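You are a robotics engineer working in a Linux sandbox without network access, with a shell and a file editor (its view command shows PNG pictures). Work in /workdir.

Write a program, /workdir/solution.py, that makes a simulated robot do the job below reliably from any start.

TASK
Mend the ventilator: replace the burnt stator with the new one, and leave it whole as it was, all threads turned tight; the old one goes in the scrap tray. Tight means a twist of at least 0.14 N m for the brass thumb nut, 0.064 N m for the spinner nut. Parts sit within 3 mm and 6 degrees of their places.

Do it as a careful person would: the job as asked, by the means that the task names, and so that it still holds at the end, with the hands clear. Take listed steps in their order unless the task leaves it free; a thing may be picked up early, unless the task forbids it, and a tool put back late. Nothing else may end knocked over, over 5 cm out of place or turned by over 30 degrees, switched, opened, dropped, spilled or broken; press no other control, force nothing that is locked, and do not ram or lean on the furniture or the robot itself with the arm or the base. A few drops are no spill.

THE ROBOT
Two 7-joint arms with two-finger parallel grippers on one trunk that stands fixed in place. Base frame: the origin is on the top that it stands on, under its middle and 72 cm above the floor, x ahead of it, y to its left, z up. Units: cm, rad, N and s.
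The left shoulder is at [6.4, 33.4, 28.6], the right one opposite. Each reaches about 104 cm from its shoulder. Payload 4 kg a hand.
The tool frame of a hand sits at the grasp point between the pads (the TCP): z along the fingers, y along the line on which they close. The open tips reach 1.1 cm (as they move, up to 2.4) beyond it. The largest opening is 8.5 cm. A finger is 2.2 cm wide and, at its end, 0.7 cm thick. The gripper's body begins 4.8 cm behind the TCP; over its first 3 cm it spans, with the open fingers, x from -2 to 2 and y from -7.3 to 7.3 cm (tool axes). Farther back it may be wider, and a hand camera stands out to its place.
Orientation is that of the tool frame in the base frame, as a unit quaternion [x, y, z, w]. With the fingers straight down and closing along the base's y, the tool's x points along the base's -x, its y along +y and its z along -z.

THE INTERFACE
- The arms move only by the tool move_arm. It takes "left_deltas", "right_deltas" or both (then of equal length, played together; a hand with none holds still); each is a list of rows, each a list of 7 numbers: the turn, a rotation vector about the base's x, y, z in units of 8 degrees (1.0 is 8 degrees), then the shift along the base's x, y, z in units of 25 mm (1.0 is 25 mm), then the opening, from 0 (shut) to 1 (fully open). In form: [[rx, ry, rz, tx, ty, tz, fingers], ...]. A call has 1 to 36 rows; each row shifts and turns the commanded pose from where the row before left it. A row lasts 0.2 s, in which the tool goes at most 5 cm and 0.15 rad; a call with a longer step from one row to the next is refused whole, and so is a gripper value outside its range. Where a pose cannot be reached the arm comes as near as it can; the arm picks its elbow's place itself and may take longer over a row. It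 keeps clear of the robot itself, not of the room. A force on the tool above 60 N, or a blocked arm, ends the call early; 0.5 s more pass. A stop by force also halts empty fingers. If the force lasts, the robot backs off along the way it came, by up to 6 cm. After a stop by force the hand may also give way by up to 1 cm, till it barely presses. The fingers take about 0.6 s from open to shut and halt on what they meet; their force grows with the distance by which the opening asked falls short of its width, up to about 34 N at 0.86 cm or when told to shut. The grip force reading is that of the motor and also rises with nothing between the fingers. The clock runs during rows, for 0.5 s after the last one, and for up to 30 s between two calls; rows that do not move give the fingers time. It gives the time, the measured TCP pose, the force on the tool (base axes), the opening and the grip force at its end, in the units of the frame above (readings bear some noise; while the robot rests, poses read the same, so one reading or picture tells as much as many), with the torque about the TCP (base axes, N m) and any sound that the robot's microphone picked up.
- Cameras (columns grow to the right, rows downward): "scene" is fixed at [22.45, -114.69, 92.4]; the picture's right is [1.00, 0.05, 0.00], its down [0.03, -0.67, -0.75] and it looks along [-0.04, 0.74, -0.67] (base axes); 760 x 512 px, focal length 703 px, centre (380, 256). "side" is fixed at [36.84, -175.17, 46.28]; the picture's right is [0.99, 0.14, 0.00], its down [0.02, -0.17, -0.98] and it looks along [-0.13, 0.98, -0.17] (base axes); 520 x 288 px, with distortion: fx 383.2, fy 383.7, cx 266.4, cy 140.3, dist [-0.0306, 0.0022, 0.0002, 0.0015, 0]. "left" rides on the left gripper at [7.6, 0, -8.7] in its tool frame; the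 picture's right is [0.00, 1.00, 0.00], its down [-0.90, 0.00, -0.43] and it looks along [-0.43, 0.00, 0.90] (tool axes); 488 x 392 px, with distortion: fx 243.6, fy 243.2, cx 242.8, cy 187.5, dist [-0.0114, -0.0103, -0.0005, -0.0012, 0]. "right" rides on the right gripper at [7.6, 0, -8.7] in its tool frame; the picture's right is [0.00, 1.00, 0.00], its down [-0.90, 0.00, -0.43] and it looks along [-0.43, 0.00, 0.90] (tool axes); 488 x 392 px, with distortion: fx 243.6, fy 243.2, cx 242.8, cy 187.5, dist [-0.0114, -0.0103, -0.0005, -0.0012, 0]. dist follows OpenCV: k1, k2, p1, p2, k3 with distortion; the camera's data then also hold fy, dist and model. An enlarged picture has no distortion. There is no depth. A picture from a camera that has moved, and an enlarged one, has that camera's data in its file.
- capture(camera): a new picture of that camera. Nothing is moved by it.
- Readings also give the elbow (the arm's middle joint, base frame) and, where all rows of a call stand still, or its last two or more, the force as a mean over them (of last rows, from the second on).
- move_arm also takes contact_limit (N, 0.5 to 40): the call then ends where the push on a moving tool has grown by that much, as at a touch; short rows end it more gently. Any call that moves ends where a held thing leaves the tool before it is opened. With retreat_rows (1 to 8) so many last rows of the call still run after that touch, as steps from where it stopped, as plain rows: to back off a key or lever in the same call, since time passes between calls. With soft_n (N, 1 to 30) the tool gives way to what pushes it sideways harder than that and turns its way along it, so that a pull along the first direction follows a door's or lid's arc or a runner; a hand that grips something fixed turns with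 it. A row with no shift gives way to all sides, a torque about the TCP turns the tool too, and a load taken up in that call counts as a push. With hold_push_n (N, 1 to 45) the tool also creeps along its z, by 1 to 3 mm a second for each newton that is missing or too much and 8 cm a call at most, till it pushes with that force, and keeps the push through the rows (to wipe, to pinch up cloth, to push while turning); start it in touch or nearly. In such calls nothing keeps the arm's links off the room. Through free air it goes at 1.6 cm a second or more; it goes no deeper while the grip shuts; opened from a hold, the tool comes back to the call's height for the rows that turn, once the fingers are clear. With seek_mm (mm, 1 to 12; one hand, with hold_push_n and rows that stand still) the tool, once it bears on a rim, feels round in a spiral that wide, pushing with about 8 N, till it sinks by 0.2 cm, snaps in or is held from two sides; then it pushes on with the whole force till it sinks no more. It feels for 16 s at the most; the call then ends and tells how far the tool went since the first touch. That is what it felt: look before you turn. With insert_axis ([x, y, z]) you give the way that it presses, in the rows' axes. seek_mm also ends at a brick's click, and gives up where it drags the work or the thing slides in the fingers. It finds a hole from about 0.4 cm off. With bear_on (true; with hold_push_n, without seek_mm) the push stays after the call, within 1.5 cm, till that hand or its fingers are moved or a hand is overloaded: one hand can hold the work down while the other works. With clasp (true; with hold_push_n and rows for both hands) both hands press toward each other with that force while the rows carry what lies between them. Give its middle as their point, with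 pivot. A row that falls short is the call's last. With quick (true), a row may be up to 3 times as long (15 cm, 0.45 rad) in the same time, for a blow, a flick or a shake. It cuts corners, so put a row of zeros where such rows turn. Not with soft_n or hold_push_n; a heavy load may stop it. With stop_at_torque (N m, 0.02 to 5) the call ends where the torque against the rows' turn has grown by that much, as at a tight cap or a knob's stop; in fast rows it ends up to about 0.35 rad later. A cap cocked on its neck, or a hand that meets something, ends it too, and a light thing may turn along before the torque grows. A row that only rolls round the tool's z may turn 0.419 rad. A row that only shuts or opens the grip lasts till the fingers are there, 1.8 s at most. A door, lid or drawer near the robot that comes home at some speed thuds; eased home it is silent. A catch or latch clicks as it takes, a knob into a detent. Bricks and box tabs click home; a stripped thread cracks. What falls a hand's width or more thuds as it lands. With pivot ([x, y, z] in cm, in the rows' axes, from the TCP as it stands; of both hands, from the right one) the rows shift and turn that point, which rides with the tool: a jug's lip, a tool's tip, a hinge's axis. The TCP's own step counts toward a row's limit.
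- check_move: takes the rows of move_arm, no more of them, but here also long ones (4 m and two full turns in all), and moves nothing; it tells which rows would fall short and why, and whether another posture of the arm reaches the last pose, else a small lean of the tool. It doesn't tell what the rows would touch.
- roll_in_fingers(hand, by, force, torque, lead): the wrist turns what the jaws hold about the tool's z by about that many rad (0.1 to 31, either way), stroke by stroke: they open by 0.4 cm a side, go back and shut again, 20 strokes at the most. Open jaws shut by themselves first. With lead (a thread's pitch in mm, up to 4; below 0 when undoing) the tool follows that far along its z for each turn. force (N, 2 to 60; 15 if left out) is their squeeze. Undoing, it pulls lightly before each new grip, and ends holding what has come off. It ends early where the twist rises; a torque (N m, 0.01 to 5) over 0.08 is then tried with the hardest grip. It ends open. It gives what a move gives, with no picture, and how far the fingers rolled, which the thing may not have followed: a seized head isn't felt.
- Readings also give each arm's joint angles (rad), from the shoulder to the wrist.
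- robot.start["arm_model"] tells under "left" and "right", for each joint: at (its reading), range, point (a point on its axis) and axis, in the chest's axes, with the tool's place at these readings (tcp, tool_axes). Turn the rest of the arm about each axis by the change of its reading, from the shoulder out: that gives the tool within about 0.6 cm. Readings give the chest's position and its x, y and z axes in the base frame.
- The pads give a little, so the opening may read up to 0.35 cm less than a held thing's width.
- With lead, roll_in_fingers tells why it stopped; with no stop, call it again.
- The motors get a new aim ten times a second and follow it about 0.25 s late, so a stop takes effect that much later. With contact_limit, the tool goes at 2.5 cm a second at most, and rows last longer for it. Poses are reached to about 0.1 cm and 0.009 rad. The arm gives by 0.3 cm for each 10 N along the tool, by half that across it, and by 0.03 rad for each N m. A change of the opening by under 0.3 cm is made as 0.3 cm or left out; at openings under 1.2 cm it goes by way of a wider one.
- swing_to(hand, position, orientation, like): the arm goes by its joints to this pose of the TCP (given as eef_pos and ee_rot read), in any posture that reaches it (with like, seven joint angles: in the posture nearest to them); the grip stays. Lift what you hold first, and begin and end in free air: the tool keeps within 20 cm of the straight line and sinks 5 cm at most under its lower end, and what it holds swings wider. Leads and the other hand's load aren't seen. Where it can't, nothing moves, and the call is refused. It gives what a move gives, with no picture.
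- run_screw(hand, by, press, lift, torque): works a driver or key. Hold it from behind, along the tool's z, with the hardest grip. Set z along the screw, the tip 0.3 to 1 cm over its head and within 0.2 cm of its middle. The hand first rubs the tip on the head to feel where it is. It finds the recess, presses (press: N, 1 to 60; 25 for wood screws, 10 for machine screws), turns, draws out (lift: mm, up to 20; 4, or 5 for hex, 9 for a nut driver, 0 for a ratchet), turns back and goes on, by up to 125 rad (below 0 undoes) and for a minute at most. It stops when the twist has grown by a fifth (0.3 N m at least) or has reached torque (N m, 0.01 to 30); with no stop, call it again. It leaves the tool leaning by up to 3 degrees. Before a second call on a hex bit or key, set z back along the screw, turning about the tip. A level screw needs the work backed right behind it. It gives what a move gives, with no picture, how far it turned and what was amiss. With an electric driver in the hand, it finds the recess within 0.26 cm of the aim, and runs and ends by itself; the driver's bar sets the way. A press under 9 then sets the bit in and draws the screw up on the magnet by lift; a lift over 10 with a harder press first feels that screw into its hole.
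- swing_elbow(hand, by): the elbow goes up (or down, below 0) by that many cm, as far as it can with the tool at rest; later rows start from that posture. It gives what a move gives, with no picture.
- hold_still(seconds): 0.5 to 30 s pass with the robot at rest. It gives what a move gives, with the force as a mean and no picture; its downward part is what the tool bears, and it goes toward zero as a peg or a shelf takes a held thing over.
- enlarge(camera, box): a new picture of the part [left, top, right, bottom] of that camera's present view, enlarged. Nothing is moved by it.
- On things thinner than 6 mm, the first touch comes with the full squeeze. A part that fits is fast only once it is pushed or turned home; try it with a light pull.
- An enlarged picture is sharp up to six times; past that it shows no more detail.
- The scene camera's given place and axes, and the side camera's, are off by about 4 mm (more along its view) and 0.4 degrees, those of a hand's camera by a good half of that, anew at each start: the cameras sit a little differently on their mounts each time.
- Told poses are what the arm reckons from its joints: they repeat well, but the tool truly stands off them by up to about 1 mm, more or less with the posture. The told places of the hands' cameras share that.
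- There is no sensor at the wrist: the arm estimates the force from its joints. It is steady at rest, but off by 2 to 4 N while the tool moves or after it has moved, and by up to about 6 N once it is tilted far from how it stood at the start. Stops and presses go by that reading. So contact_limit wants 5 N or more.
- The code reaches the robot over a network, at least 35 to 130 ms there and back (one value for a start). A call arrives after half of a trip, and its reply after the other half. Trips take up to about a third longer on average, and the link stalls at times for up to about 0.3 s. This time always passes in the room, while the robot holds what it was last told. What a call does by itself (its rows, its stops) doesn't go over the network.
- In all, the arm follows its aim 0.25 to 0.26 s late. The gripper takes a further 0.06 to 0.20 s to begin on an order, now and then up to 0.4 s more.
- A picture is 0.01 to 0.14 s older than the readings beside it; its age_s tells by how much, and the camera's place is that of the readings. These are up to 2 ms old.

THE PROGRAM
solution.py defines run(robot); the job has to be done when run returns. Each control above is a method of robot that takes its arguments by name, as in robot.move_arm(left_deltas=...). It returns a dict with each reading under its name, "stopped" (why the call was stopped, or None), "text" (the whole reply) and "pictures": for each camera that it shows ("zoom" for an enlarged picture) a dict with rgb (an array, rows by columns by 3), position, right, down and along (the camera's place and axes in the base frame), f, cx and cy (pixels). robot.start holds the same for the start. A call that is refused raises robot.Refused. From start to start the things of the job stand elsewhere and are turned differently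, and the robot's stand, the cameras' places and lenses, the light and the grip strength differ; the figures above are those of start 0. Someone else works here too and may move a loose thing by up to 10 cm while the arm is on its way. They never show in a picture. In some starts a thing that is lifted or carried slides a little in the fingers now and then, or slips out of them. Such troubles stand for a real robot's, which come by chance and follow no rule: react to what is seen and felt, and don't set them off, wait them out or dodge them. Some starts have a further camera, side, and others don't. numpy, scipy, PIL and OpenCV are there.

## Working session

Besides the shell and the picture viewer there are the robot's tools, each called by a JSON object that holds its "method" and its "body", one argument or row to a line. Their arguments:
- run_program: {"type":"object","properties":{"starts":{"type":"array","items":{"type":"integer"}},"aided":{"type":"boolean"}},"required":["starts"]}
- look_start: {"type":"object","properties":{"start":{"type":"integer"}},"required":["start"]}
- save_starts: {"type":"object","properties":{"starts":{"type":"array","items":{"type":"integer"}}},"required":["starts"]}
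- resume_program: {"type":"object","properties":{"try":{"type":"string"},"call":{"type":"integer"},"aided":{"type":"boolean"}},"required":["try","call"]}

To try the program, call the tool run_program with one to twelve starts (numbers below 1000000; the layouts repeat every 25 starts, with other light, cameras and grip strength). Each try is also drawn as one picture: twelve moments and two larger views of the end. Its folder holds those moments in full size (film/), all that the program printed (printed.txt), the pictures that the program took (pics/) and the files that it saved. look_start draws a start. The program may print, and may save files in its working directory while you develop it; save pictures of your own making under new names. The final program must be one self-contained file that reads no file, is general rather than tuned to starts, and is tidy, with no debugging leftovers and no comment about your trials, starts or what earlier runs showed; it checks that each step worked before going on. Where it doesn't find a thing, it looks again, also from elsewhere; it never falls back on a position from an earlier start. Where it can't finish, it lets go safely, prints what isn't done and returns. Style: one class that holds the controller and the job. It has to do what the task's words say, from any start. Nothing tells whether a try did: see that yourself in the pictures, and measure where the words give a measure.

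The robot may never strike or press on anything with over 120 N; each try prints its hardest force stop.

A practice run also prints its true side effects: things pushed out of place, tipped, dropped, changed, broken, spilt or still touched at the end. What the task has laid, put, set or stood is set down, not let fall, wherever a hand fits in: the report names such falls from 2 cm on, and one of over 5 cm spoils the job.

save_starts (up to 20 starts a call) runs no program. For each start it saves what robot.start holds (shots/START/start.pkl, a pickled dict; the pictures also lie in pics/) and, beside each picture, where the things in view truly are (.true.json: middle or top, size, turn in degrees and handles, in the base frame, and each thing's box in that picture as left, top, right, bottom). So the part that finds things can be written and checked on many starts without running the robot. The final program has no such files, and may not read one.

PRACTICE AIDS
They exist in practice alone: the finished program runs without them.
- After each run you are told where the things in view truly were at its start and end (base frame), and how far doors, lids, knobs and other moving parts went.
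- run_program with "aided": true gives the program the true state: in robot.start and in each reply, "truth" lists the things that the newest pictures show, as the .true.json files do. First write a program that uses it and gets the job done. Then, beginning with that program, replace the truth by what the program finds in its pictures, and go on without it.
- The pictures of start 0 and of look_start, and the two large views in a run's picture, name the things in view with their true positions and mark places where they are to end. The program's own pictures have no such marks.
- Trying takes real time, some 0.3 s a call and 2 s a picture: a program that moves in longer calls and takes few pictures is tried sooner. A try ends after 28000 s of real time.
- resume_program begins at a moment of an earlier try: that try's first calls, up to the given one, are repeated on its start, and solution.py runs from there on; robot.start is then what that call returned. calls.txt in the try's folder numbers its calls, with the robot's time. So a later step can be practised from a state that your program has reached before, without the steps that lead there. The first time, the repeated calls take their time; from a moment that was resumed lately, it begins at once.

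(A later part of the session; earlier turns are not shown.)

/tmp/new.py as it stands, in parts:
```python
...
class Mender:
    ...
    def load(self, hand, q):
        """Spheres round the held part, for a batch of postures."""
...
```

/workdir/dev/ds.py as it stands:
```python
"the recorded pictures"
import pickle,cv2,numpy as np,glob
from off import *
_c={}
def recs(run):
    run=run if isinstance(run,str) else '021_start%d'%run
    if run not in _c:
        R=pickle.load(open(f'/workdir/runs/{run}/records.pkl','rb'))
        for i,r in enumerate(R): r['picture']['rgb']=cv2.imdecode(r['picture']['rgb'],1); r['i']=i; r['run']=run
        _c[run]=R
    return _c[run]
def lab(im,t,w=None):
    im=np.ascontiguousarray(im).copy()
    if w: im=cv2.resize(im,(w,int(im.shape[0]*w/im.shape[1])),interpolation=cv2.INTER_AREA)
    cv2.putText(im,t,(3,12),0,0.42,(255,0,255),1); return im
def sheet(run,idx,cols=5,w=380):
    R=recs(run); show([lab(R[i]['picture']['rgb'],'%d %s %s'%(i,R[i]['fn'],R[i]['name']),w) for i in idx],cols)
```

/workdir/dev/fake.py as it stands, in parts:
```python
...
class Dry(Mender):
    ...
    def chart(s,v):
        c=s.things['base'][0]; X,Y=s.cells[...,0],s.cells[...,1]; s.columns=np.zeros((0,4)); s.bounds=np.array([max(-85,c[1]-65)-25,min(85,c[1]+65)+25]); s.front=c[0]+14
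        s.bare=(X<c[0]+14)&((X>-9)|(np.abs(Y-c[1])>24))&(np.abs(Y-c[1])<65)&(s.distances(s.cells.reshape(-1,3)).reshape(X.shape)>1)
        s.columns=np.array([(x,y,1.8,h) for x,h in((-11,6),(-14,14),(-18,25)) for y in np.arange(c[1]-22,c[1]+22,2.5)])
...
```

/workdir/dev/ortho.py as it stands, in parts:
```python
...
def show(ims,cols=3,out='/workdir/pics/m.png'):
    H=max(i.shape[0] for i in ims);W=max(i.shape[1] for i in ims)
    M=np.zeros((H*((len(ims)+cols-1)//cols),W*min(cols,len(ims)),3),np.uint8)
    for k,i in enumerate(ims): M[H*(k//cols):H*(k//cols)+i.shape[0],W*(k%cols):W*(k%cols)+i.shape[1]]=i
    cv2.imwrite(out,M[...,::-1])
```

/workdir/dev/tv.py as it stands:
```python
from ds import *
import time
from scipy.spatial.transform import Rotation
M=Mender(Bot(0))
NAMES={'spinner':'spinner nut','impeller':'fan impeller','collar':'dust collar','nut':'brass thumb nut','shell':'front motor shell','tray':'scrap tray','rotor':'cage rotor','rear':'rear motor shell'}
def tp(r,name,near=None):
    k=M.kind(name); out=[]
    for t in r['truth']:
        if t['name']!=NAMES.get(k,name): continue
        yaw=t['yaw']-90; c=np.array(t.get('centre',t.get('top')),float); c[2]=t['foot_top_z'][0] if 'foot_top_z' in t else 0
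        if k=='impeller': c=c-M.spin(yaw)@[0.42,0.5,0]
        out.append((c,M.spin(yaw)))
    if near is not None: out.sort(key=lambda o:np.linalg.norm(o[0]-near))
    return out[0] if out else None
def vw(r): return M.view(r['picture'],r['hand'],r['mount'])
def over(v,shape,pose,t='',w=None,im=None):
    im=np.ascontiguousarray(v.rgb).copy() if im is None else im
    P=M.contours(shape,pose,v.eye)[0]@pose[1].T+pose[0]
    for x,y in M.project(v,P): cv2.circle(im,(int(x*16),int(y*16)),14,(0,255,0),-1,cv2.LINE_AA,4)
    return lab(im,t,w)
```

{"method": "run_program", "body": {
  "starts": [26,28,34,42],
  "aided": true
}}

```text
start 26: the program ran to its end; ended at 1432 s after 812 calls; force stops 0; side effects: none; picture: runs/022_start26/film.png
truly, at the start (base frame, cm): rear motor shell middle [14.2, -10.0, 5.0], turned 90.0 degrees; new stator middle [5.0, -21.4, 2.2], turned 107.0 degrees; cage rotor middle [14.2, -10.0, 7.6], turned 90.0 degrees; front motor shell middle [14.2, -10.0, 7.0], turned 90.0 degrees; fan impeller middle [14.6, -9.5, 12.1], turned 90.0 degrees; dust collar middle [14.2, -10.0, 9.5], turned 90.0 degrees; brass thumb nut middle [17.1, -13.0, 8.3], turned 90.0 degrees; brass thumb nut middle [11.2, -7.1, 8.3], turned 90.0 degrees; spinner nut middle [14.2, -10.0, 15.0], turned 90.0 degrees; burnt stator middle [14.2, -10.0, 4.3], turned 90.0 degrees; scrap tray top [15.7, 19.0, 0.4], turned -90.0 degrees
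truly, at the end (base frame, cm): rear motor shell middle [14.2, -10.0, 5.0], turned 90.0 degrees; new stator middle [14.1, -10.0, 4.3], turned 90.0 degrees; cage rotor middle [14.2, -9.9, 7.6], turned 80.0 degrees; front motor shell middle [14.2, -9.9, 7.0], turned 90.0 degrees; fan impeller middle [14.5, -9.3, 12.1], turned 100.0 degrees; dust collar middle [14.2, -9.9, 9.5], turned 61.0 degrees; brass thumb nut middle [17.1, -12.9, 8.3], turned -124.0 degrees; brass thumb nut middle [11.2, -7.0, 8.3], turned -76.0 degrees; spinner nut middle [14.2, -9.9, 15.0], turned -109.0 degrees; burnt stator middle [15.9, 19.0, 2.6], turned 89.0 degrees; scrap tray top [15.7, 19.0, 0.4], turned -90.0 degrees
, -10.0, 5.0] y90 t0', 'cage roto [14.2, -10.0, 7.6] y115 t0']
[674 1226s] take impeller left 0 276.35
[680 1231s]    inspect impeller True 0.69 [22.5, -29.49, 0.0] err [0.06, 0.05, 0.0] 0.8 tilt 0  rec 79
[688 1240s] insert left 287.9
[694 1246s]    held impeller True 0.49 moved [-0.01, 0.01, -0.0] tilt 0.2 err [-0.02, 0.1, -0.07] 0.9 tilt 0 rec 80
[706 1259s]    inspect impeller True 0.64 [14.17, -9.9, 10.4] err [0.02, 0.1, 0.0] -0.0 tilt 0 built rec 82
[710 1262s]    seat spinner 0.59 ('err', [-0.06, 0.07]) 0.0 ['rear moto [14.2, -10.0, 5.0] y90 t0', 'cage roto [14.2, -10.0, 7.6] y115 t0']
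[710 1262s] take spinner left 0 240.13
[714 1266s]    inspect spinner True 0.39 [-2.99, -12.91, 0.0] err [0.01, 0.09, 0.0]  tilt 0  rec 84
[720 1274s] insert left 600.03
[726 1279s]    held spinner False 0.45 moved [-0.02, -0.03, 0.15] tilt 8.1 err [0.09, 0.04, 0.22]  tilt 0 rec 85
[726 1279s]     insert -> False
[726 1279s] set_down left [0.0, -16.0, 0.0] 240.16
[732 1284s]    held spinner True 0.42 moved [-0.0, 0.01, -0.0] tilt 0.0 err [-0.04, -0.01, 0.39]  tilt 8 rec 86
[738 1292s]    inspect spinner True 0.37 [-0.1, -15.93, 0.0] err [-0.0, 0.07, 0.0]  tilt 0  rec 87
[742 1296s]    seat spinner 0.6 ('err', [-0.04, 0.09]) 0.0 ['rear moto [14.2, -10.0, 5.0] y90 t0', 'cage roto [14.2, -10.0, 7.6] y115 t0']
[742 1296s] take spinner left 0 240.41
[746 1300s]    inspect spinner True 0.37 [-0.07, -15.96, 0.0] err [0.03, 0.04, 0.0]  tilt 0  rec 89
[754 1310s] insert left 600.03
[760 1315s]    held spinner True 0.35 moved [-0.04, 0.0, 0.0] tilt 0.0 err [0.0, 0.02, -0.01]  tilt 0 rec 90
[771 1325s]    inspect spinner True 0.43 [14.15, -9.86, 14.04] err [0.05, 0.04, -0.06]  tilt 0 built rec 92
[777 1329s]    inspect spinner True 0.42 [14.13, -9.85, 14.04] err [0.03, 0.05, -0.06]  tilt 0 built rec 94
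[783 1336s] bar_blades ('spinner', 282, 0, 120)
[786 1342s] tighten ('spinner', 282, 0, 120)
[786 1342s] wind ('spinner', 282, 0, 120) -2.5 0.4
[796 1411s] comes_off ('spinner', 282, 0, 120)
[801 1417s]     comes_off -> False
[812 1432s] ['rear moto [14.2, -10.0, 5.0] y90 t0', 'new stato [14.1, -10.0, 4.3] y90 t0', 'cage roto [14.2, -9.9, 7.6] y80 t0', 'front mot [14.2, -9.9, 7.0] y90 t0', 'fan impel [14.5, -9.3, 12.1] y100 t0', 'dust coll [14.2, -9.9, 9.5] y61 t0', 'brass thu [17.1, -12.9, 8.3] y-124 t0', 'brass thu [11.2, -7.0, 8.3] y-76 t0', 'spinner n [14.2, -9.9, 15.0] y-109 t0', 'burnt sta [15.9, 19.0, 2.6] y89 t0', 'scrap tra [15.7, 19.0, 0.4] y-90 tNone']
[812 1432s] DONE

start 28: the program ran to its end; ended at 752 s after 392 calls; force stops 0; side effects: none; picture: runs/022_start28/film.png
truly, at the start (base frame, cm): rear motor shell middle [19.2, 25.0, 5.0], turned 90.0 degrees; new stator middle [1.8, 12.5, 2.2], turned 166.0 degrees; cage rotor middle [19.2, 25.0, 7.6], turned 90.0 degrees; front motor shell middle [19.2, 25.0, 7.0], turned 90.0 degrees; fan impeller middle [19.6, 25.5, 12.1], turned 90.0 degrees; dust collar middle [19.2, 25.0, 9.5], turned 90.0 degrees; brass thumb nut middle [22.2, 22.0, 8.3], turned 90.0 degrees; brass thumb nut middle [16.3, 27.9, 8.3], turned 90.0 degrees; spinner nut middle [19.2, 25.0, 15.0], turned 90.0 degrees; burnt stator middle [19.2, 25.0, 4.3], turned 90.0 degrees; scrap tray top [20.7, 54.0, 0.4], turned -90.0 degrees; scrap tray middle [20.7, 54.0, 1.3], turned 90.0 degrees
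truly, at the end (base frame, cm): rear motor shell middle [19.2, 25.0, 5.0], turned 90.0 degrees; new stator middle [1.8, 12.5, 2.2], turned 166.0 degrees; cage rotor middle [19.2, 25.0, 7.6], turned 127.0 degrees; front motor shell middle [-4.4, 24.6, 1.8], turned -179.0 degrees; fan impeller middle [27.1, 4.1, 1.7], turned 110.0 degrees; dust collar middle [16.5, 14.1, 0.7], turned 136.0 degrees; brass thumb nut middle [8.9, 20.0, 0.9], turned -34.0 degrees; brass thumb nut middle [21.1, 38.1, 0.9], turned -173.0 degrees; spinner nut middle [13.4, 9.5, 1.2], turned 44.0 degrees; burnt stator middle [19.1, 25.0, 4.3], turned 90.0 degrees; scrap tray top [20.7, 54.0, 0.4], turned -90.0 degrees; leaflet middle [-21.7, 27.0, 13.3], turned 95.0 degrees; scrap tray middle [20.7, 54.0, 1.3], turned 90.0 degrees
s]    held second nut True 0.6 moved [-0.02, -0.0, 0.0] tilt 0.3 err [-0.07, 0.03, 0.02]  tilt 0 rec 46
[362 706s]    inspect second nut True 0.59 [21.09, 38.06, 0.0] err [-0.01, -0.04, 0.0]  tilt 0  rec 47
[362 706s] take shell right 0 45.06
[367 713s]    inspect shell True 0.61 [19.14, 24.98, 5.2] err [-0.06, -0.02, -0.0] 0.2 tilt 0 built rec 48
[374 726s] set_down right [-4.5, 26.0, 0.0] 105.06
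[374 726s] unwind right
[374 726s]     unwind -> False
[374 726s] set_down right [-4.5, 24.5, 0.0] 135.22
[386 743s]    held shell True 0.55 moved [0.04, -0.01, 0.0] tilt 0.2 err [0.04, -0.03, -0.03] -0.3 tilt 0 rec 49
[392 752s]    inspect shell True 0.73 [-4.46, 24.52, 0.0] err [-0.06, -0.08, 0.0] -0.3 tilt 0  rec 50
[392 752s] take burnt stator left -60 180.06
[392 752s] unwind right
[392 752s]     unwind -> False
[392 752s] take burnt stator left -60 180.06
[392 752s] unwind right
[392 752s]     unwind -> False
[392 752s] take burnt stator left -60 180.06
[392 752s] unwind right
[392 752s]     unwind -> False
[392 752s] take burnt stator left -60 180.06
[392 752s] unwind right
[392 752s]     unwind -> False
[392 752s] take burnt stator left -60 180.06
[392 752s] unwind right
[392 752s]     unwind -> False
[392 752s] take burnt stator left -60 180.06
[392 752s] unwind right
[392 752s]     unwind -> False
[392 752s] take burnt stator left -60 180.06
[392 752s] unwind right
[392 752s]     unwind -> False
[392 752s] take burnt stator left -60 180.06
[392 752s] unwind right
[392 752s]     unwind -> False
[392 752s] take burnt stator left -60 180.06
[392 752s] unwind right
[392 752s]     unwind -> False
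[392 752s] take burnt stator left -60 180.06
[392 752s] unwind right
[392 752s]     unwind -> False
[392 752s] FAILED RuntimeError('handling the burnt stator failed again and again')
Traceback (most recent call last):
  File "solution.py", line 1599, in practise
    try: getattr(m,job)(); tap.say('DONE')
         ~~~~~~~~~~~~~~^^
  File "solution.py", line 1633, in mend
    super().mend(); s.robot.capture(camera='scene'); s.robot.say([brief(t) for t in s.robot.truth])
    ~~~~~~~~~~~~^^
  File "solution.py", line 1502, in mend
    self.scrap("burnt stator")
    ~~~~~~~~~~^^^^^^^^^^^^^^^^
  File "solution.py", line 1447, in scrap
    self.attempts(name, step)
    ~~~~~~~~~~~~~^^^^^^^^^^^^
  File "solution.py", line 1419, in attempts
    raise RuntimeError("handling the %s failed again and again" % name)
RuntimeError: handling the burnt stator failed again and again

start 34: the program ran to its end; ended at 1565 s after 848 calls; force stops 0; side effects: none; picture: runs/022_start34/film.png
truly, at the start (base frame, cm): rear motor shell middle [9.2, -15.0, 5.0], turned 90.0 degrees; new stator middle [-6.2, -40.8, 2.2], turned 127.0 degrees; front motor shell middle [9.2, -15.0, 7.0], turned 90.0 degrees; fan impeller middle [9.6, -14.5, 12.1], turned 90.0 degrees; dust collar middle [9.2, -15.0, 9.5], turned 90.0 degrees; brass thumb nut middle [12.1, -17.9, 8.3], turned 90.0 degrees; brass thumb nut middle [6.3, -12.1, 8.3], turned 90.0 degrees; spinner nut middle [9.2, -15.0, 15.0], turned 90.0 degrees; burnt stator middle [9.2, -15.0, 4.3], turned 90.0 degrees; scrap tray top [10.7, 14.0, 0.4], turned -90.0 degrees
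truly, at the end (base frame, cm): rear motor shell middle [9.2, -14.9, 5.0], turned 90.0 degrees; new stator middle [9.2, -15.0, 4.3], turned -180.0 degrees; cage rotor middle [9.2, -14.9, 7.6], turned 81.0 degrees; front motor shell middle [9.2, -15.0, 7.0], turned 90.0 degrees; fan impeller middle [9.5, -14.4, 12.1], turned 101.0 degrees; dust collar middle [9.2, -15.0, 9.5], turned 90.0 degrees; brass thumb nut middle [12.1, -17.9, 8.3], turned -177.0 degrees; brass thumb nut middle [6.2, -12.0, 8.3], turned 180.0 degrees; spinner nut middle [9.2, -14.9, 15.0], turned -140.0 degrees; burnt stator middle [10.6, 14.1, 2.6], turned 90.0 degrees; scrap tray top [10.7, 14.0, 0.4], turned -90.0 degrees
5.0, 5.0] y91 t0', 'cage roto [9.2, -15.0, 7.6] y118 t0']
[682 1301s] take impeller left 0 218.92
[700 1328s]    inspect impeller True 0.67 [-15.05, 51.45, 0.0] err [0.09, 0.01, 0.0] 0.2 tilt 0  rec 73
[708 1338s] insert left 231.39
[723 1363s]    held impeller True 0.53 moved [0.02, 0.07, 0.0] tilt 0.2 err [0.08, 0.14, 0.02] 0.6 tilt 0 rec 74
[735 1377s]    inspect impeller True 0.57 [9.19, -15.01, 10.4] err [0.01, 0.11, -0.0] 2.5 tilt 0 built rec 76
[740 1383s]    seat spinner 0.66 ('err', [-0.04, -0.03]) 0.1 ['rear moto [9.2, -15.0, 5.0] y91 t0', 'cage roto [9.2, -15.0, 7.6] y118 t0']
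[740 1383s] take spinner left 0 270.01
[746 1388s]    inspect spinner True 0.39 [18.05, -28.23, 0.0] err [-0.05, 0.07, 0.0]  tilt 0  rec 78
[754 1399s] insert left 300.07
[760 1404s]    held spinner False 0.41 moved [-0.1, 0.04, 0.19] tilt 10.1 err [-0.04, 0.12, 0.23]  tilt 0 rec 79
[760 1404s]     insert -> False
[760 1404s] set_down left [-6.0, -20.5, 0.0] -119.61
[768 1412s]    held spinner True 0.37 moved [0.02, -0.05, 0.0] tilt 0.2 err [-0.04, -0.03, 0.55]  tilt 10 rec 80
[774 1420s]    inspect spinner True 0.39 [-5.89, -20.18, 0.0] err [0.01, 0.02, 0.0]  tilt 0  rec 81
[778 1424s]    seat spinner 0.58 ('err', [-0.02, -0.03]) 0.1 ['rear moto [9.2, -15.0, 5.0] y91 t0', 'cage roto [9.2, -15.0, 7.6] y118 t0']
[778 1424s] take spinner left 0 240.72
[782 1427s]    inspect spinner True 0.38 [-5.87, -20.18, 0.0] err [0.03, 0.02, 0.0]  tilt 0  rec 83
[789 1436s] insert left 600.07
[795 1441s]    held spinner True 0.33 moved [-0.0, 0.01, 0.0] tilt 0.1 err [0.06, 0.07, 0.08]  tilt 0 rec 84
[807 1453s]    inspect spinner True 0.41 [9.2, -14.92, 14.04] err [-0.0, 0.08, -0.06]  tilt 0 built rec 86
[813 1457s]    inspect spinner True 0.41 [9.12, -14.88, 14.04] err [-0.08, 0.12, -0.06]  tilt 0 built rec 88
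[817 1463s] bar_blades ('spinner', 276, 0, 120)
[820 1470s] tighten ('spinner', 276, 0, 120)
[820 1470s] wind ('spinner', 276, 0, 120) -2.5 0.4
[830 1539s] comes_off ('spinner', 276, 0, 120)
[835 1546s]     comes_off -> False
[848 1564s] ['rear moto [9.2, -14.9, 5.0] y90 t0', 'new stato [9.2, -15.0, 4.3] y-180 t0', 'cage roto [9.2, -14.9, 7.6] y81 t0', 'front mot [9.2, -15.0, 7.0] y90 t0', 'fan impel [9.5, -14.4, 12.1] y101 t0', 'dust coll [9.2, -15.0, 9.5] y90 t0', 'brass thu [12.1, -17.9, 8.3] y-177 t0', 'brass thu [6.2, -12.0, 8.3] y180 t0', 'spinner n [9.2, -14.9, 15.0] y-140 t0', 'burnt sta [10.6, 14.1, 2.6] y90 t0', 'scrap tra [10.7, 14.0, 0.4] y-90 tNone']
[848 1564s] DONE

start 42: the program ran to its end; ended at 1432 s after 779 calls; force stops 0; side effects: none; picture: runs/022_start42/film.png
truly, at the start (base frame, cm): rear motor shell middle [19.2, -25.0, 5.0], turned 90.0 degrees; new stator middle [23.2, -63.0, 2.2], turned -99.0 degrees; front motor shell middle [19.2, -25.0, 7.0], turned 90.0 degrees; fan impeller middle [19.6, -24.5, 12.1], turned 90.0 degrees; brass thumb nut middle [22.1, -27.9, 8.3], turned 90.0 degrees; brass thumb nut middle [16.3, -22.1, 8.3], turned 90.0 degrees; spinner nut middle [19.2, -25.0, 15.0], turned 90.0 degrees; burnt stator middle [19.2, -25.0, 4.3], turned 90.0 degrees; scrap tray top [20.7, 4.0, 0.4], turned -90.0 degrees
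truly, at the end (base frame, cm): rear motor shell middle [19.2, -25.0, 5.0], turned 90.0 degrees; new stator middle [19.1, -25.0, 4.3], turned -90.0 degrees; cage rotor middle [19.2, -25.0, 7.6], turned 82.0 degrees; front motor shell middle [19.2, -25.0, 7.0], turned 90.0 degrees; fan impeller middle [19.4, -24.4, 12.1], turned 102.0 degrees; dust collar middle [19.2, -25.0, 9.5], turned 85.0 degrees; brass thumb nut middle [22.1, -27.9, 8.3], turned -107.0 degrees; brass thumb nut middle [16.3, -22.0, 8.3], turned -113.0 degrees; spinner nut middle [19.2, -25.0, 15.0], turned -53.0 degrees; burnt stator middle [20.6, 3.9, 2.6], turned 91.0 degrees; scrap tray top [20.7, 4.0, 0.4], turned -90.0 degrees
 0, 96)
[616 1096s] wind ('first nut', -45, 0, 96) -6.0 0.4
[626 1201s] comes_off ('first nut', -45, 0, 96)
[631 1207s]     comes_off -> False
[637 1212s]    seat collar 0.45 ('err', [-0.09, 0.11]) 0.0 ['rear moto [19.2, -25.0, 5.0] y90 t0', 'cage roto [19.2, -25.0, 7.6] y127 t0']
[637 1212s] take collar left 0 270.03
[641 1216s]    inspect collar True 0.71 [22.53, -14.44, 0.0] err [-0.07, 0.06, 0.0]  tilt 0  rec 76
[647 1224s] insert left 300.01
[653 1229s]    held collar True 0.46 moved [-0.05, 0.04, 0.0] tilt 0.3 err [-0.06, 0.02, -0.01]  tilt 0 rec 77
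[663 1243s]    inspect collar True 0.63 [19.16, -24.95, 8.8] err [-0.04, 0.05, 0.0]  tilt 0 built rec 78
[668 1248s]    seat impeller 0.48 ('err', [-0.1, 0.11]) 30.1 ['rear moto [19.2, -25.0, 5.0] y90 t0', 'cage roto [19.2, -25.0, 7.6] y127 t0']
[668 1248s] take impeller left 0 348.74
[678 1255s]    inspect impeller True 0.65 [-2.91, -19.01, 0.0] err [0.04, -0.0, 0.0] 0.8 tilt 0  rec 81
[684 1264s] insert left 360.08
[691 1272s]    held impeller True 0.5 moved [0.04, 0.03, 0.0] tilt 0.1 err [0.0, 0.08, -0.03] 0.3 tilt 0 rec 82
[700 1284s]    inspect impeller True 0.66 [19.12, -24.95, 10.4] err [0.03, 0.09, 0.0] -0.3 tilt 0 built rec 84
[706 1288s]    seat spinner 0.64 ('err', [-0.12, 0.04]) 0.0 ['rear moto [19.2, -25.0, 5.0] y90 t0', 'cage roto [19.2, -25.0, 7.6] y127 t0']
[706 1288s] take spinner left 0 389.93
[712 1293s]    inspect spinner True 0.35 [24.04, -9.95, 0.0] err [-0.06, 0.05, 0.0]  tilt 0  rec 86
[718 1301s] insert left 390.01
[727 1309s]    held spinner True 0.37 moved [0.01, 0.08, 0.0] tilt 0.2 err [-0.06, 0.01, 0.05]  tilt 0 rec 87
[739 1320s]    inspect spinner True 0.41 [19.06, -24.99, 14.04] err [-0.14, 0.01, -0.06]  tilt 0 built rec 89
[746 1326s]    inspect spinner True 0.4 [19.08, -24.92, 14.04] err [-0.12, 0.08, -0.06]  tilt 0 built rec 91
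[749 1330s] bar_blades ('spinner', 336, 0, 120)
[752 1338s] tighten ('spinner', 336, 0, 120)
[752 1338s] wind ('spinner', 336, 0, 120) -2.5 0.4
[762 1408s] comes_off ('spinner', 336, 0, 120)
[767 1415s]     comes_off -> False
[779 1432s] ['rear moto [19.2, -25.0, 5.0] y90 t0', 'new stato [19.1, -25.0, 4.3] y-90 t0', 'cage roto [19.2, -25.0, 7.6] y82 t0', 'front mot [19.2, -25.0, 7.0] y90 t0', 'fan impel [19.4, -24.4, 12.1] y102 t0', 'brass thu [22.1, -27.9, 8.3] y-107 t0', 'brass thu [16.3, -22.0, 8.3] y-113 t0', 'spinner n [19.2, -25.0, 15.0] y-53 t0', 'burnt sta [20.6, 3.9, 2.6] y91 t0', 'scrap tra [20.7, 4.0, 0.4] y-90 tNone']
[779 1432s] DONE
```

```bash
cd /workdir && ls runs/022_start*/ && grep -v "^\[.*\]    inspect .* True\|   held .* True" runs/022_start28/printed.txt | head -70 | cut -c1-260
```

```text
runs/022_start26/:
calls.txt
chart.pkl
film
film.png
log.txt
pics
printed.txt
records.pkl
solution.py

runs/022_start28/:
calls.txt
chart.pkl
film
film.png
log.txt
pics
printed.txt
records.pkl
solution.py

runs/022_start34/:
calls.txt
chart.pkl
film
film.png
log.txt
pics
printed.txt
records.pkl
solution.py

runs/022_start42/:
calls.txt
chart.pkl
film
film.png
log.txt
pics
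printed.txt
records.pkl
solution.py
[9 19s] swing right
[16 26s]    try tray True 0.85 [20.62, 54.11, 0.0] err [-0.08, 0.11, 0.0] 0.2 tilt None  rec 1
[22 32s]    try new stator False 0.34 [2.0, 13.0, 0.0] err [0.2, 0.5, 0.0] 14.0 tilt 0  rec 3
[30 39s]    try new stator True 0.58 [2.31, 12.67, 0.0] err [0.51, 0.17, 0.0] -0.2 tilt 0  rec 5
[95 122s] swing right
[118 165s] swing left
[137 195s] survey right front 33.5 bounds [-68. 109.] {'left': ([0.06, -0.03, -0.29, -0.14, 0.23, 0.35], [0.14, 0.49]), 'right': ([-0.09, 0.11, 0.22, -0.31, -0.28, -0.06], [0.12, 0.5])} columns 148
[137 195s]     burnt stator [19.19, 24.99, 2.15] 0.1 ([19.2, 25.0, 2.2], 0.0)
[137 195s]     impeller [19.19, 24.99, 10.4] 0.1 ([19.18, 25.0, 10.4], 0.0)
[137 195s]     new stator [2.31, 12.67, 0.0] -14.2 ([1.8, 12.5, 0.0], 76.0)
[137 195s]     tray [20.62, 54.11, 0.0] 0.2 ([20.7, 54.0, 0.0], 0.0)
[151 219s] bar_blades ('spinner', 24, 0, 120)
[154 226s] wind ('spinner', 24, 0, 120) 3.3 0.6
[159 276s] comes_off ('spinner', 24, 0, 120)
[169 297s] take spinner right 0 30.06
[184 311s] set_down right [13.5, 9.5, 0.0] 120.06
[196 326s] take impeller right 0 20.2
[209 342s] set_down right [27.0, 3.5, 0.0] 20.2
[223 359s] take collar right 0 60.06
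[234 374s] set_down right [16.5, 14.0, 0.0] 90.06
[257 401s] wind ('first nut', 135, 0, 96) 6.3 0.6
[265 498s] comes_off ('first nut', 135, 0, 96)
[272 508s] take first nut right 0 135.06
[283 520s] set_down right [9.0, 20.0, 0.0] 195.06
[296 536s]    inspect first nut False 0.71 [8.89, 20.04, 0.0] err [-0.01, 0.04, 0.0]  tilt 0  rec 38
[300 539s]    try first nut False 0.71 [8.82, 19.97, 0.0] err [-0.08, -0.03, 0.0]  tilt 0  rec 40
[300 539s] search first nut
[310 554s]    try first nut False 0.24 [17.46, 31.31, 2.3] err [1.26, 3.41, -5.1]  tilt 0  rec 42
[312 555s]    try first nut True 0.66 [8.9, 20.02, 0.0] err [-0.0, 0.02, 0.0]  tilt 0  rec 43
[324 569s] wind ('second nut', -39, 4, 84) 6.3 0.6
[333 671s] comes_off ('second nut', -39, 4, 84)
[340 681s] take second nut right 6 -44.94
[351 693s] set_down right [21.0, 38.0, 0.0] -74.94
[362 706s] take shell right 0 45.06
[374 726s] set_down right [-4.5, 26.0, 0.0] 105.06
[374 726s] unwind right
[374 726s]     unwind -> False
[374 726s] set_down right [-4.5, 24.5, 0.0] 135.22
[392 752s] take burnt stator left -60 180.06
[392 752s] unwind right
[392 752s]     unwind -> False
[392 752s] take burnt stator left -60 180.06
[392 752s] unwind right
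[392 752s]     unwind -> False
[392 752s] take burnt stator left -60 180.06
[392 752s] unwind right
[392 752s]     unwind -> False
[392 752s] take burnt stator left -60 180.06
[392 752s] unwind right
[392 752s]     unwind -> False
[392 752s] take burnt stator left -60 180.06
[392 752s] unwind right
[392 752s]     unwind -> False
[392 752s] take burnt stator left -60 180.06
[392 752s] unwind right
[392 752s]     unwind -> False
[392 752s] take burnt stator left -60 180.06
[392 752s] unwind right
[392 752s]     unwind -> False
[392 752s] take burnt stator left -60 180.06
[392 752s] unwind right
[392 752s]     unwind -> False
[392 752s] take burnt stator left -60 180.06
[392 752s] unwind right
[392 752s]     unwind -> False
[392 752s] take burnt stator left -60 180.06
[392 752s] unwind right
[392 752s]     unwind -> False
[392 752s] FAILED RuntimeError('handling the burnt stator failed again and again')
Traceback (most recent call last):
```

```bash
cd /workdir && for k in 26 34 42; do echo "=== $k"; grep -v "   inspect .* True\|   held .* True\|comes_off\| wind \| seat " runs/022_start$k/printed.txt | cut -c1-230; done
```

```text
=== 26
[7 13s] swing right
[13 25s] swing left
[20 32s]    try tray True 0.34 [15.46, 19.86, 0.0] err [-0.24, 0.86, 0.0] 0.0 tilt None  rec 1
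[39 48s]    try new stator True 0.49 [5.23, -21.19, 0.0] err [0.23, 0.21, 0.0] -0.4 tilt 0  rec 5
[44 57s] swing left
[101 124s] swing left
[132 176s] swing right
[154 209s] survey left front 28.5 bounds [-102.5   82.5] {'left': ([0.44, 0.18, 0.01, 0.18, -0.24, -0.03], [0.12, 0.52]), 'right': ([0.03, -0.18, 0.46, -0.01, 0.09, 0.12], [0.1, 0.54])} columns 120
[154 209s]     burnt stator [14.19, -9.97, 2.15] 0.0 ([14.2, -10.0, 2.2], 0.0)
[154 209s]     impeller [14.19, -9.97, 10.4] -0.5 ([14.18, -10.0, 10.4], 0.0)
[154 209s]     new stator [5.23, -21.19, 0.0] 16.6 ([5.0, -21.4, 0.0], 17.0)
[154 209s]     tray [15.46, 19.86, 0.0] 0.0 ([15.7, 19.0, 0.0], 0.0)
[165 227s] bar_blades ('spinner', 282, 0, 120)
[189 306s] take spinner left 0 270.03
[202 318s] set_down left [-3.0, -13.0, 0.0] 240.03
[215 334s] take impeller left 0 276.1
[231 352s] set_down left [22.5, -29.5, 0.0] 276.1
[245 368s] take collar left 0 270.03
[257 382s] set_down left [3.0, -11.5, 0.0] 240.03
[295 509s] take first nut left 0 -44.97
[306 521s] set_down left [24.0, -11.5, 0.0] -14.97
[339 646s] take second nut left 0 -44.97
[351 658s] set_down left [-4.5, -19.0, 0.0] -14.97
[361 672s] take shell left 0 225.03
[374 694s] set_down left [21.0, 5.0, 0.0] 225.03
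[386 708s] take burnt stator right -60 180.03
[391 717s] swing left
[412 751s] set_down right [15.62, 18.97, 0.4] 178.62
[424 765s] take new stator right -47 196.55
[436 777s] insert right 179.93
[461 812s] swing right
[472 826s] take shell left 0 225.24
[482 839s] insert left 225.04
[500 864s] take second nut left 0 -15.02
[511 877s]     take -> False
[515 880s] take second nut left 0 -15.02
[519 883s]    inspect second nut False 0.13 [-4.53, -18.9, 0.0] err [2.37, 8.0, 0.0]  tilt 0  rec 60
[523 886s]    try second nut True 0.63 [-6.89, -26.83, 0.0] err [0.01, 0.07, 0.0]  tilt 0  rec 62
[523 886s]     take -> False
[527 889s] take second nut left -6 -75.02
[539 901s] insert left -44.97
[567 931s] tighten ('second nut', -45, 0, 96)
[588 1042s] take first nut left 0 -14.89
[597 1054s] insert left -44.97
[621 1079s] tighten ('first nut', -45, 0, 96)
[643 1193s] take collar left 0 240.37
[657 1207s] insert left 600.03
[674 1226s] take impeller left 0 276.35
[688 1240s] insert left 287.9
[710 1262s] take spinner left 0 240.13
[720 1274s] insert left 600.03
[726 1279s]    held spinner False 0.45 moved [-0.02, -0.03, 0.15] tilt 8.1 err [0.09, 0.04, 0.22]  tilt 0 rec 85
[726 1279s]     insert -> False
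[726 1279s] set_down left [0.0, -16.0, 0.0] 240.16
[742 1296s] take spinner left 0 240.41
[754 1310s] insert left 600.03
[783 1336s] bar_blades ('spinner', 282, 0, 120)
[786 1342s] tighten ('spinner', 282, 0, 120)
[812 1432s] ['rear moto [14.2, -10.0, 5.0] y90 t0', 'new stato [14.1, -10.0, 4.3] y90 t0', 'cage roto [14.2, -9.9, 7.6] y80 t0', 'front mot [14.2, -9.9, 7.0] y90 t0', 'fan impel [14.5, -9.3, 12.1] y100 t0', 'dust coll [14.2, -9.9,
[812 1432s] DONE
=== 34
[8 15s] swing left
[19 26s]    try tray True 0.38 [10.56, 14.59, 0.0] err [-0.14, 0.59, 0.0] -0.0 tilt None  rec 2
[39 47s] swing left
[50 59s]    try new stator True 0.52 [-6.24, -41.0, 0.0] err [-0.04, -0.2, 0.0] 0.0 tilt 0  rec 7
[97 125s] swing left
[139 195s] survey left front 24.5 bounds [-108.    77.5] {'left': ([-0.2, -0.02, -0.29, 0.06, 0.16, -0.29], [0.13, 0.47]), 'right': ([-0.03, -0.12, 0.11, -0.13, -0.06, 0.19], [0.12, 0.49])} columns 130
[139 195s]     burnt stator [9.19, -14.99, 2.15] 0.1 ([9.2, -15.0, 2.2], 0.0)
[139 195s]     impeller [9.19, -14.99, 10.4] -0.5 ([9.18, -15.0, 10.4], 0.0)
[139 195s]     new stator [-6.24, -41.0, 0.0] 37.0 ([-6.2, -40.8, 0.0], 37.0)
[139 195s]     tray [10.56, 14.59, 0.0] -0.0 ([10.7, 14.0, 0.0], 0.0)
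[152 217s] bar_blades ('spinner', 276, 0, 120)
[176 297s] take spinner left 0 300.07
[190 310s] set_down left [18.0, -28.0, 0.0] 270.07
[203 326s] take impeller left 0 278.0
[218 342s] set_down left [-15.0, 51.5, 0.0] 278.0
[244 380s] take collar left 0 300.07
[265 417s] set_down left [-3.0, -14.5, 0.0] 300.07
[300 543s] take first nut left 0 -44.93
[312 556s] set_down left [16.5, -1.0, 0.0] -44.93
[347 684s] take second nut left 0 -44.93
[360 699s] set_down left [21.0, -16.0, 0.0] -44.93
[372 713s] take shell left 0 225.07
[386 735s] set_down left [-4.5, -23.5, 0.0] 195.07
[401 754s] take burnt stator right -60 180.07
[411 766s] swing left
[433 803s] set_down right [10.77, 13.94, 0.4] 179.94
[447 819s] take new stator right -60 127.02
[463 847s] insert right 180.26
[490 899s] swing right
[501 913s] take shell left 0 195.01
[516 930s] insert left 225.34
[536 958s] take second nut left 0 -45.08
[548 971s] insert left -44.93
[575 1001s] tighten ('second nut', -45, 0, 96)
[596 1114s] take first nut left 0 -45.08
[608 1128s] insert left -44.93
[629 1153s] tighten ('first nut', -45, 0, 96)
[650 1266s] take collar left 0 240.07
[662 1279s] insert left 240.07
[682 1301s] take impeller left 0 218.92
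[708 1338s] insert left 231.39
[740 1383s] take spinner left 0 270.01
[754 1399s] insert left 300.07
[760 1404s]    held spinner False 0.41 moved [-0.1, 0.04, 0.19] tilt 10.1 err [-0.04, 0.12, 0.23]  tilt 0 rec 79
[760 1404s]     insert -> False
[760 1404s] set_down left [-6.0, -20.5, 0.0] -119.61
[778 1424s] take spinner left 0 240.72
[789 1436s] insert left 600.07
[817 1463s] bar_blades ('spinner', 276, 0, 120)
[820 1470s] tighten ('spinner', 276, 0, 120)
[848 1564s] ['rear moto [9.2, -14.9, 5.0] y90 t0', 'new stato [9.2, -15.0, 4.3] y-180 t0', 'cage roto [9.2, -14.9, 7.6] y81 t0', 'front mot [9.2, -15.0, 7.0] y90 t0', 'fan impel [9.5, -14.4, 12.1] y101 t0', 'dust coll [9.2, -15.0,
[848 1564s] DONE
=== 42
[10 19s] swing left
[21 30s]    try new stator False 0.21 [-21.67, 32.67, 0.0] err [-44.87, 95.67, 0.0] 9.0 tilt 0  rec 2
[23 32s]    try tray True 0.41 [20.8, 4.08, 0.0] err [0.1, 0.08, 0.0] -0.1 tilt None  rec 3
[31 39s]    try new stator False 0.24 [-25.33, 30.67, 0.0] err [-48.53, 93.67, 0.0] 9.0 tilt 0  rec 5
[43 53s] swing left
[50 60s]    try new stator True 0.63 [22.93, -63.22, 0.0] err [-0.27, -0.22, 0.0] 0.2 tilt 0  rec 8
[71 82s] swing right
[105 132s] swing left
[141 192s] survey left front 33.0 bounds [-109.5   68. ] {'left': ([-0.07, -0.1, -0.27, 0.11, -0.06, 0.11], [0.16, 0.57]), 'right': ([-0.29, 0.1, 0.22, -0.03, 0.0, -0.15], [0.12, 0.53])} columns 133
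[141 192s]     burnt stator [19.16, -25.01, 2.15] 0.0 ([19.2, -25.0, 2.2], 0.0)
[141 192s]     impeller [19.16, -25.01, 10.4] -0.2 ([19.18, -25.0, 10.4], 0.0)
[141 192s]     new stator [22.93, -63.22, 0.0] -8.8 ([23.2, -63.0, 0.0], -189.0)
[141 192s]     tray [20.8, 4.08, 0.0] -0.1 ([20.7, 4.0, 0.0], 0.0)
[155 215s] bar_blades ('spinner', 336, 0, 120)
[173 289s] take spinner left 0 330.01
[188 302s] set_down left [24.0, -10.0, 0.0] 390.01
[200 316s] take impeller left 0 348.48
[214 331s] set_down left [-3.0, -19.0, 0.0] 348.48
[228 348s] take collar left 0 300.01
[245 368s] set_down left [22.5, -14.5, 0.0] 270.01
[283 503s] take first nut left 0 -44.99
[296 516s] set_down left [28.5, -14.5, 0.0] -74.99
[331 640s] take second nut left 0 -44.99
[344 653s] set_down left [19.5, -11.5, 0.0] -14.99
[354 664s] take shell left 0 45.01
[368 685s] set_down left [12.0, -10.0, 0.0] -14.99
[381 700s] take burnt stator right -60 180.01
[387 708s] swing left
[411 746s] set_down right [20.58, 4.12, 0.4] 181.13
[425 761s] take new stator right -60 171.17
[439 786s] insert right 179.99
[465 833s] swing right
[474 846s] take shell left 0 -14.87
[487 861s] insert left 45.05
[505 888s] take second nut left 0 -15.14
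[515 900s]     take -> False
[519 903s] take second nut left 0 -15.14
[523 906s]    inspect second nut False 0.12 [19.58, -11.44, 0.0] err [-9.02, 2.96, 0.0]  tilt 0  rec 62
[527 908s]    try second nut True 0.46 [9.68, -11.86, 0.0] err [-0.02, 0.04, 0.0]  tilt 0  rec 64
[527 908s]     take -> False
[531 912s] take second nut left 0 -15.14
[543 923s] insert left -44.99
[563 945s] tighten ('second nut', -45, 0, 96)
[584 1061s] take first nut left 0 -75.06
[597 1074s] insert left -44.99
[616 1096s] tighten ('first nut', -45, 0, 96)
[637 1212s] take collar left 0 270.03
[647 1224s] insert left 300.01
[668 1248s] take impeller left 0 348.74
[684 1264s] insert left 360.08
[706 1288s] take spinner left 0 389.93
[718 1301s] insert left 390.01
[749 1330s] bar_blades ('spinner', 336, 0, 120)
[752 1338s] tighten ('spinner', 336, 0, 120)
[779 1432s] ['rear moto [19.2, -25.0, 5.0] y90 t0', 'new stato [19.1, -25.0, 4.3] y-90 t0', 'cage roto [19.2, -25.0, 7.6] y82 t0', 'front mot [19.2, -25.0, 7.0] y90 t0', 'fan impel [19.4, -24.4, 12.1] y102 t0', 'brass thu [22.1, -
[779 1432s] DONE
```

```bash
cd /workdir/dev && cat > ch.py <<'E'
import sys,pickle
from tv import *
ims=[]
for run in sys.argv[1:]:
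    C=pickle.load(open(f'/workdir/runs/{run}/chart.pkl','rb')); S=4
    im=np.where(C['bare'][...,None],np.array([230,200,90],np.uint8),np.array([40,40,40],np.uint8)); im=cv2.resize(im,None,fx=S/2*1,fy=S/2*1,interpolation=cv2.INTER_NEAREST)
    px=lambda p:(int((p[1]+85)*S),int((p[0]+30)*S))
    for x,y,r,h in C['columns']: cv2.circle(im,px((x,y)),int(r*S),(int(min(255,h*8)),60,200),1)
    for n,(p,t) in C['things'].items(): cv2.circle(im,px(p),4,(255,0,0),-1)
    for p in((6.4,33.4),(6.4,-33.4),(0,0)): cv2.circle(im,px(p),20,(0,255,0),1)
    ims.append(lab(im,run))
show(ims,2)
E
python3 ch.py 022_start26 022_start28 022_start34 022_start42
```

```text
(no output)
```

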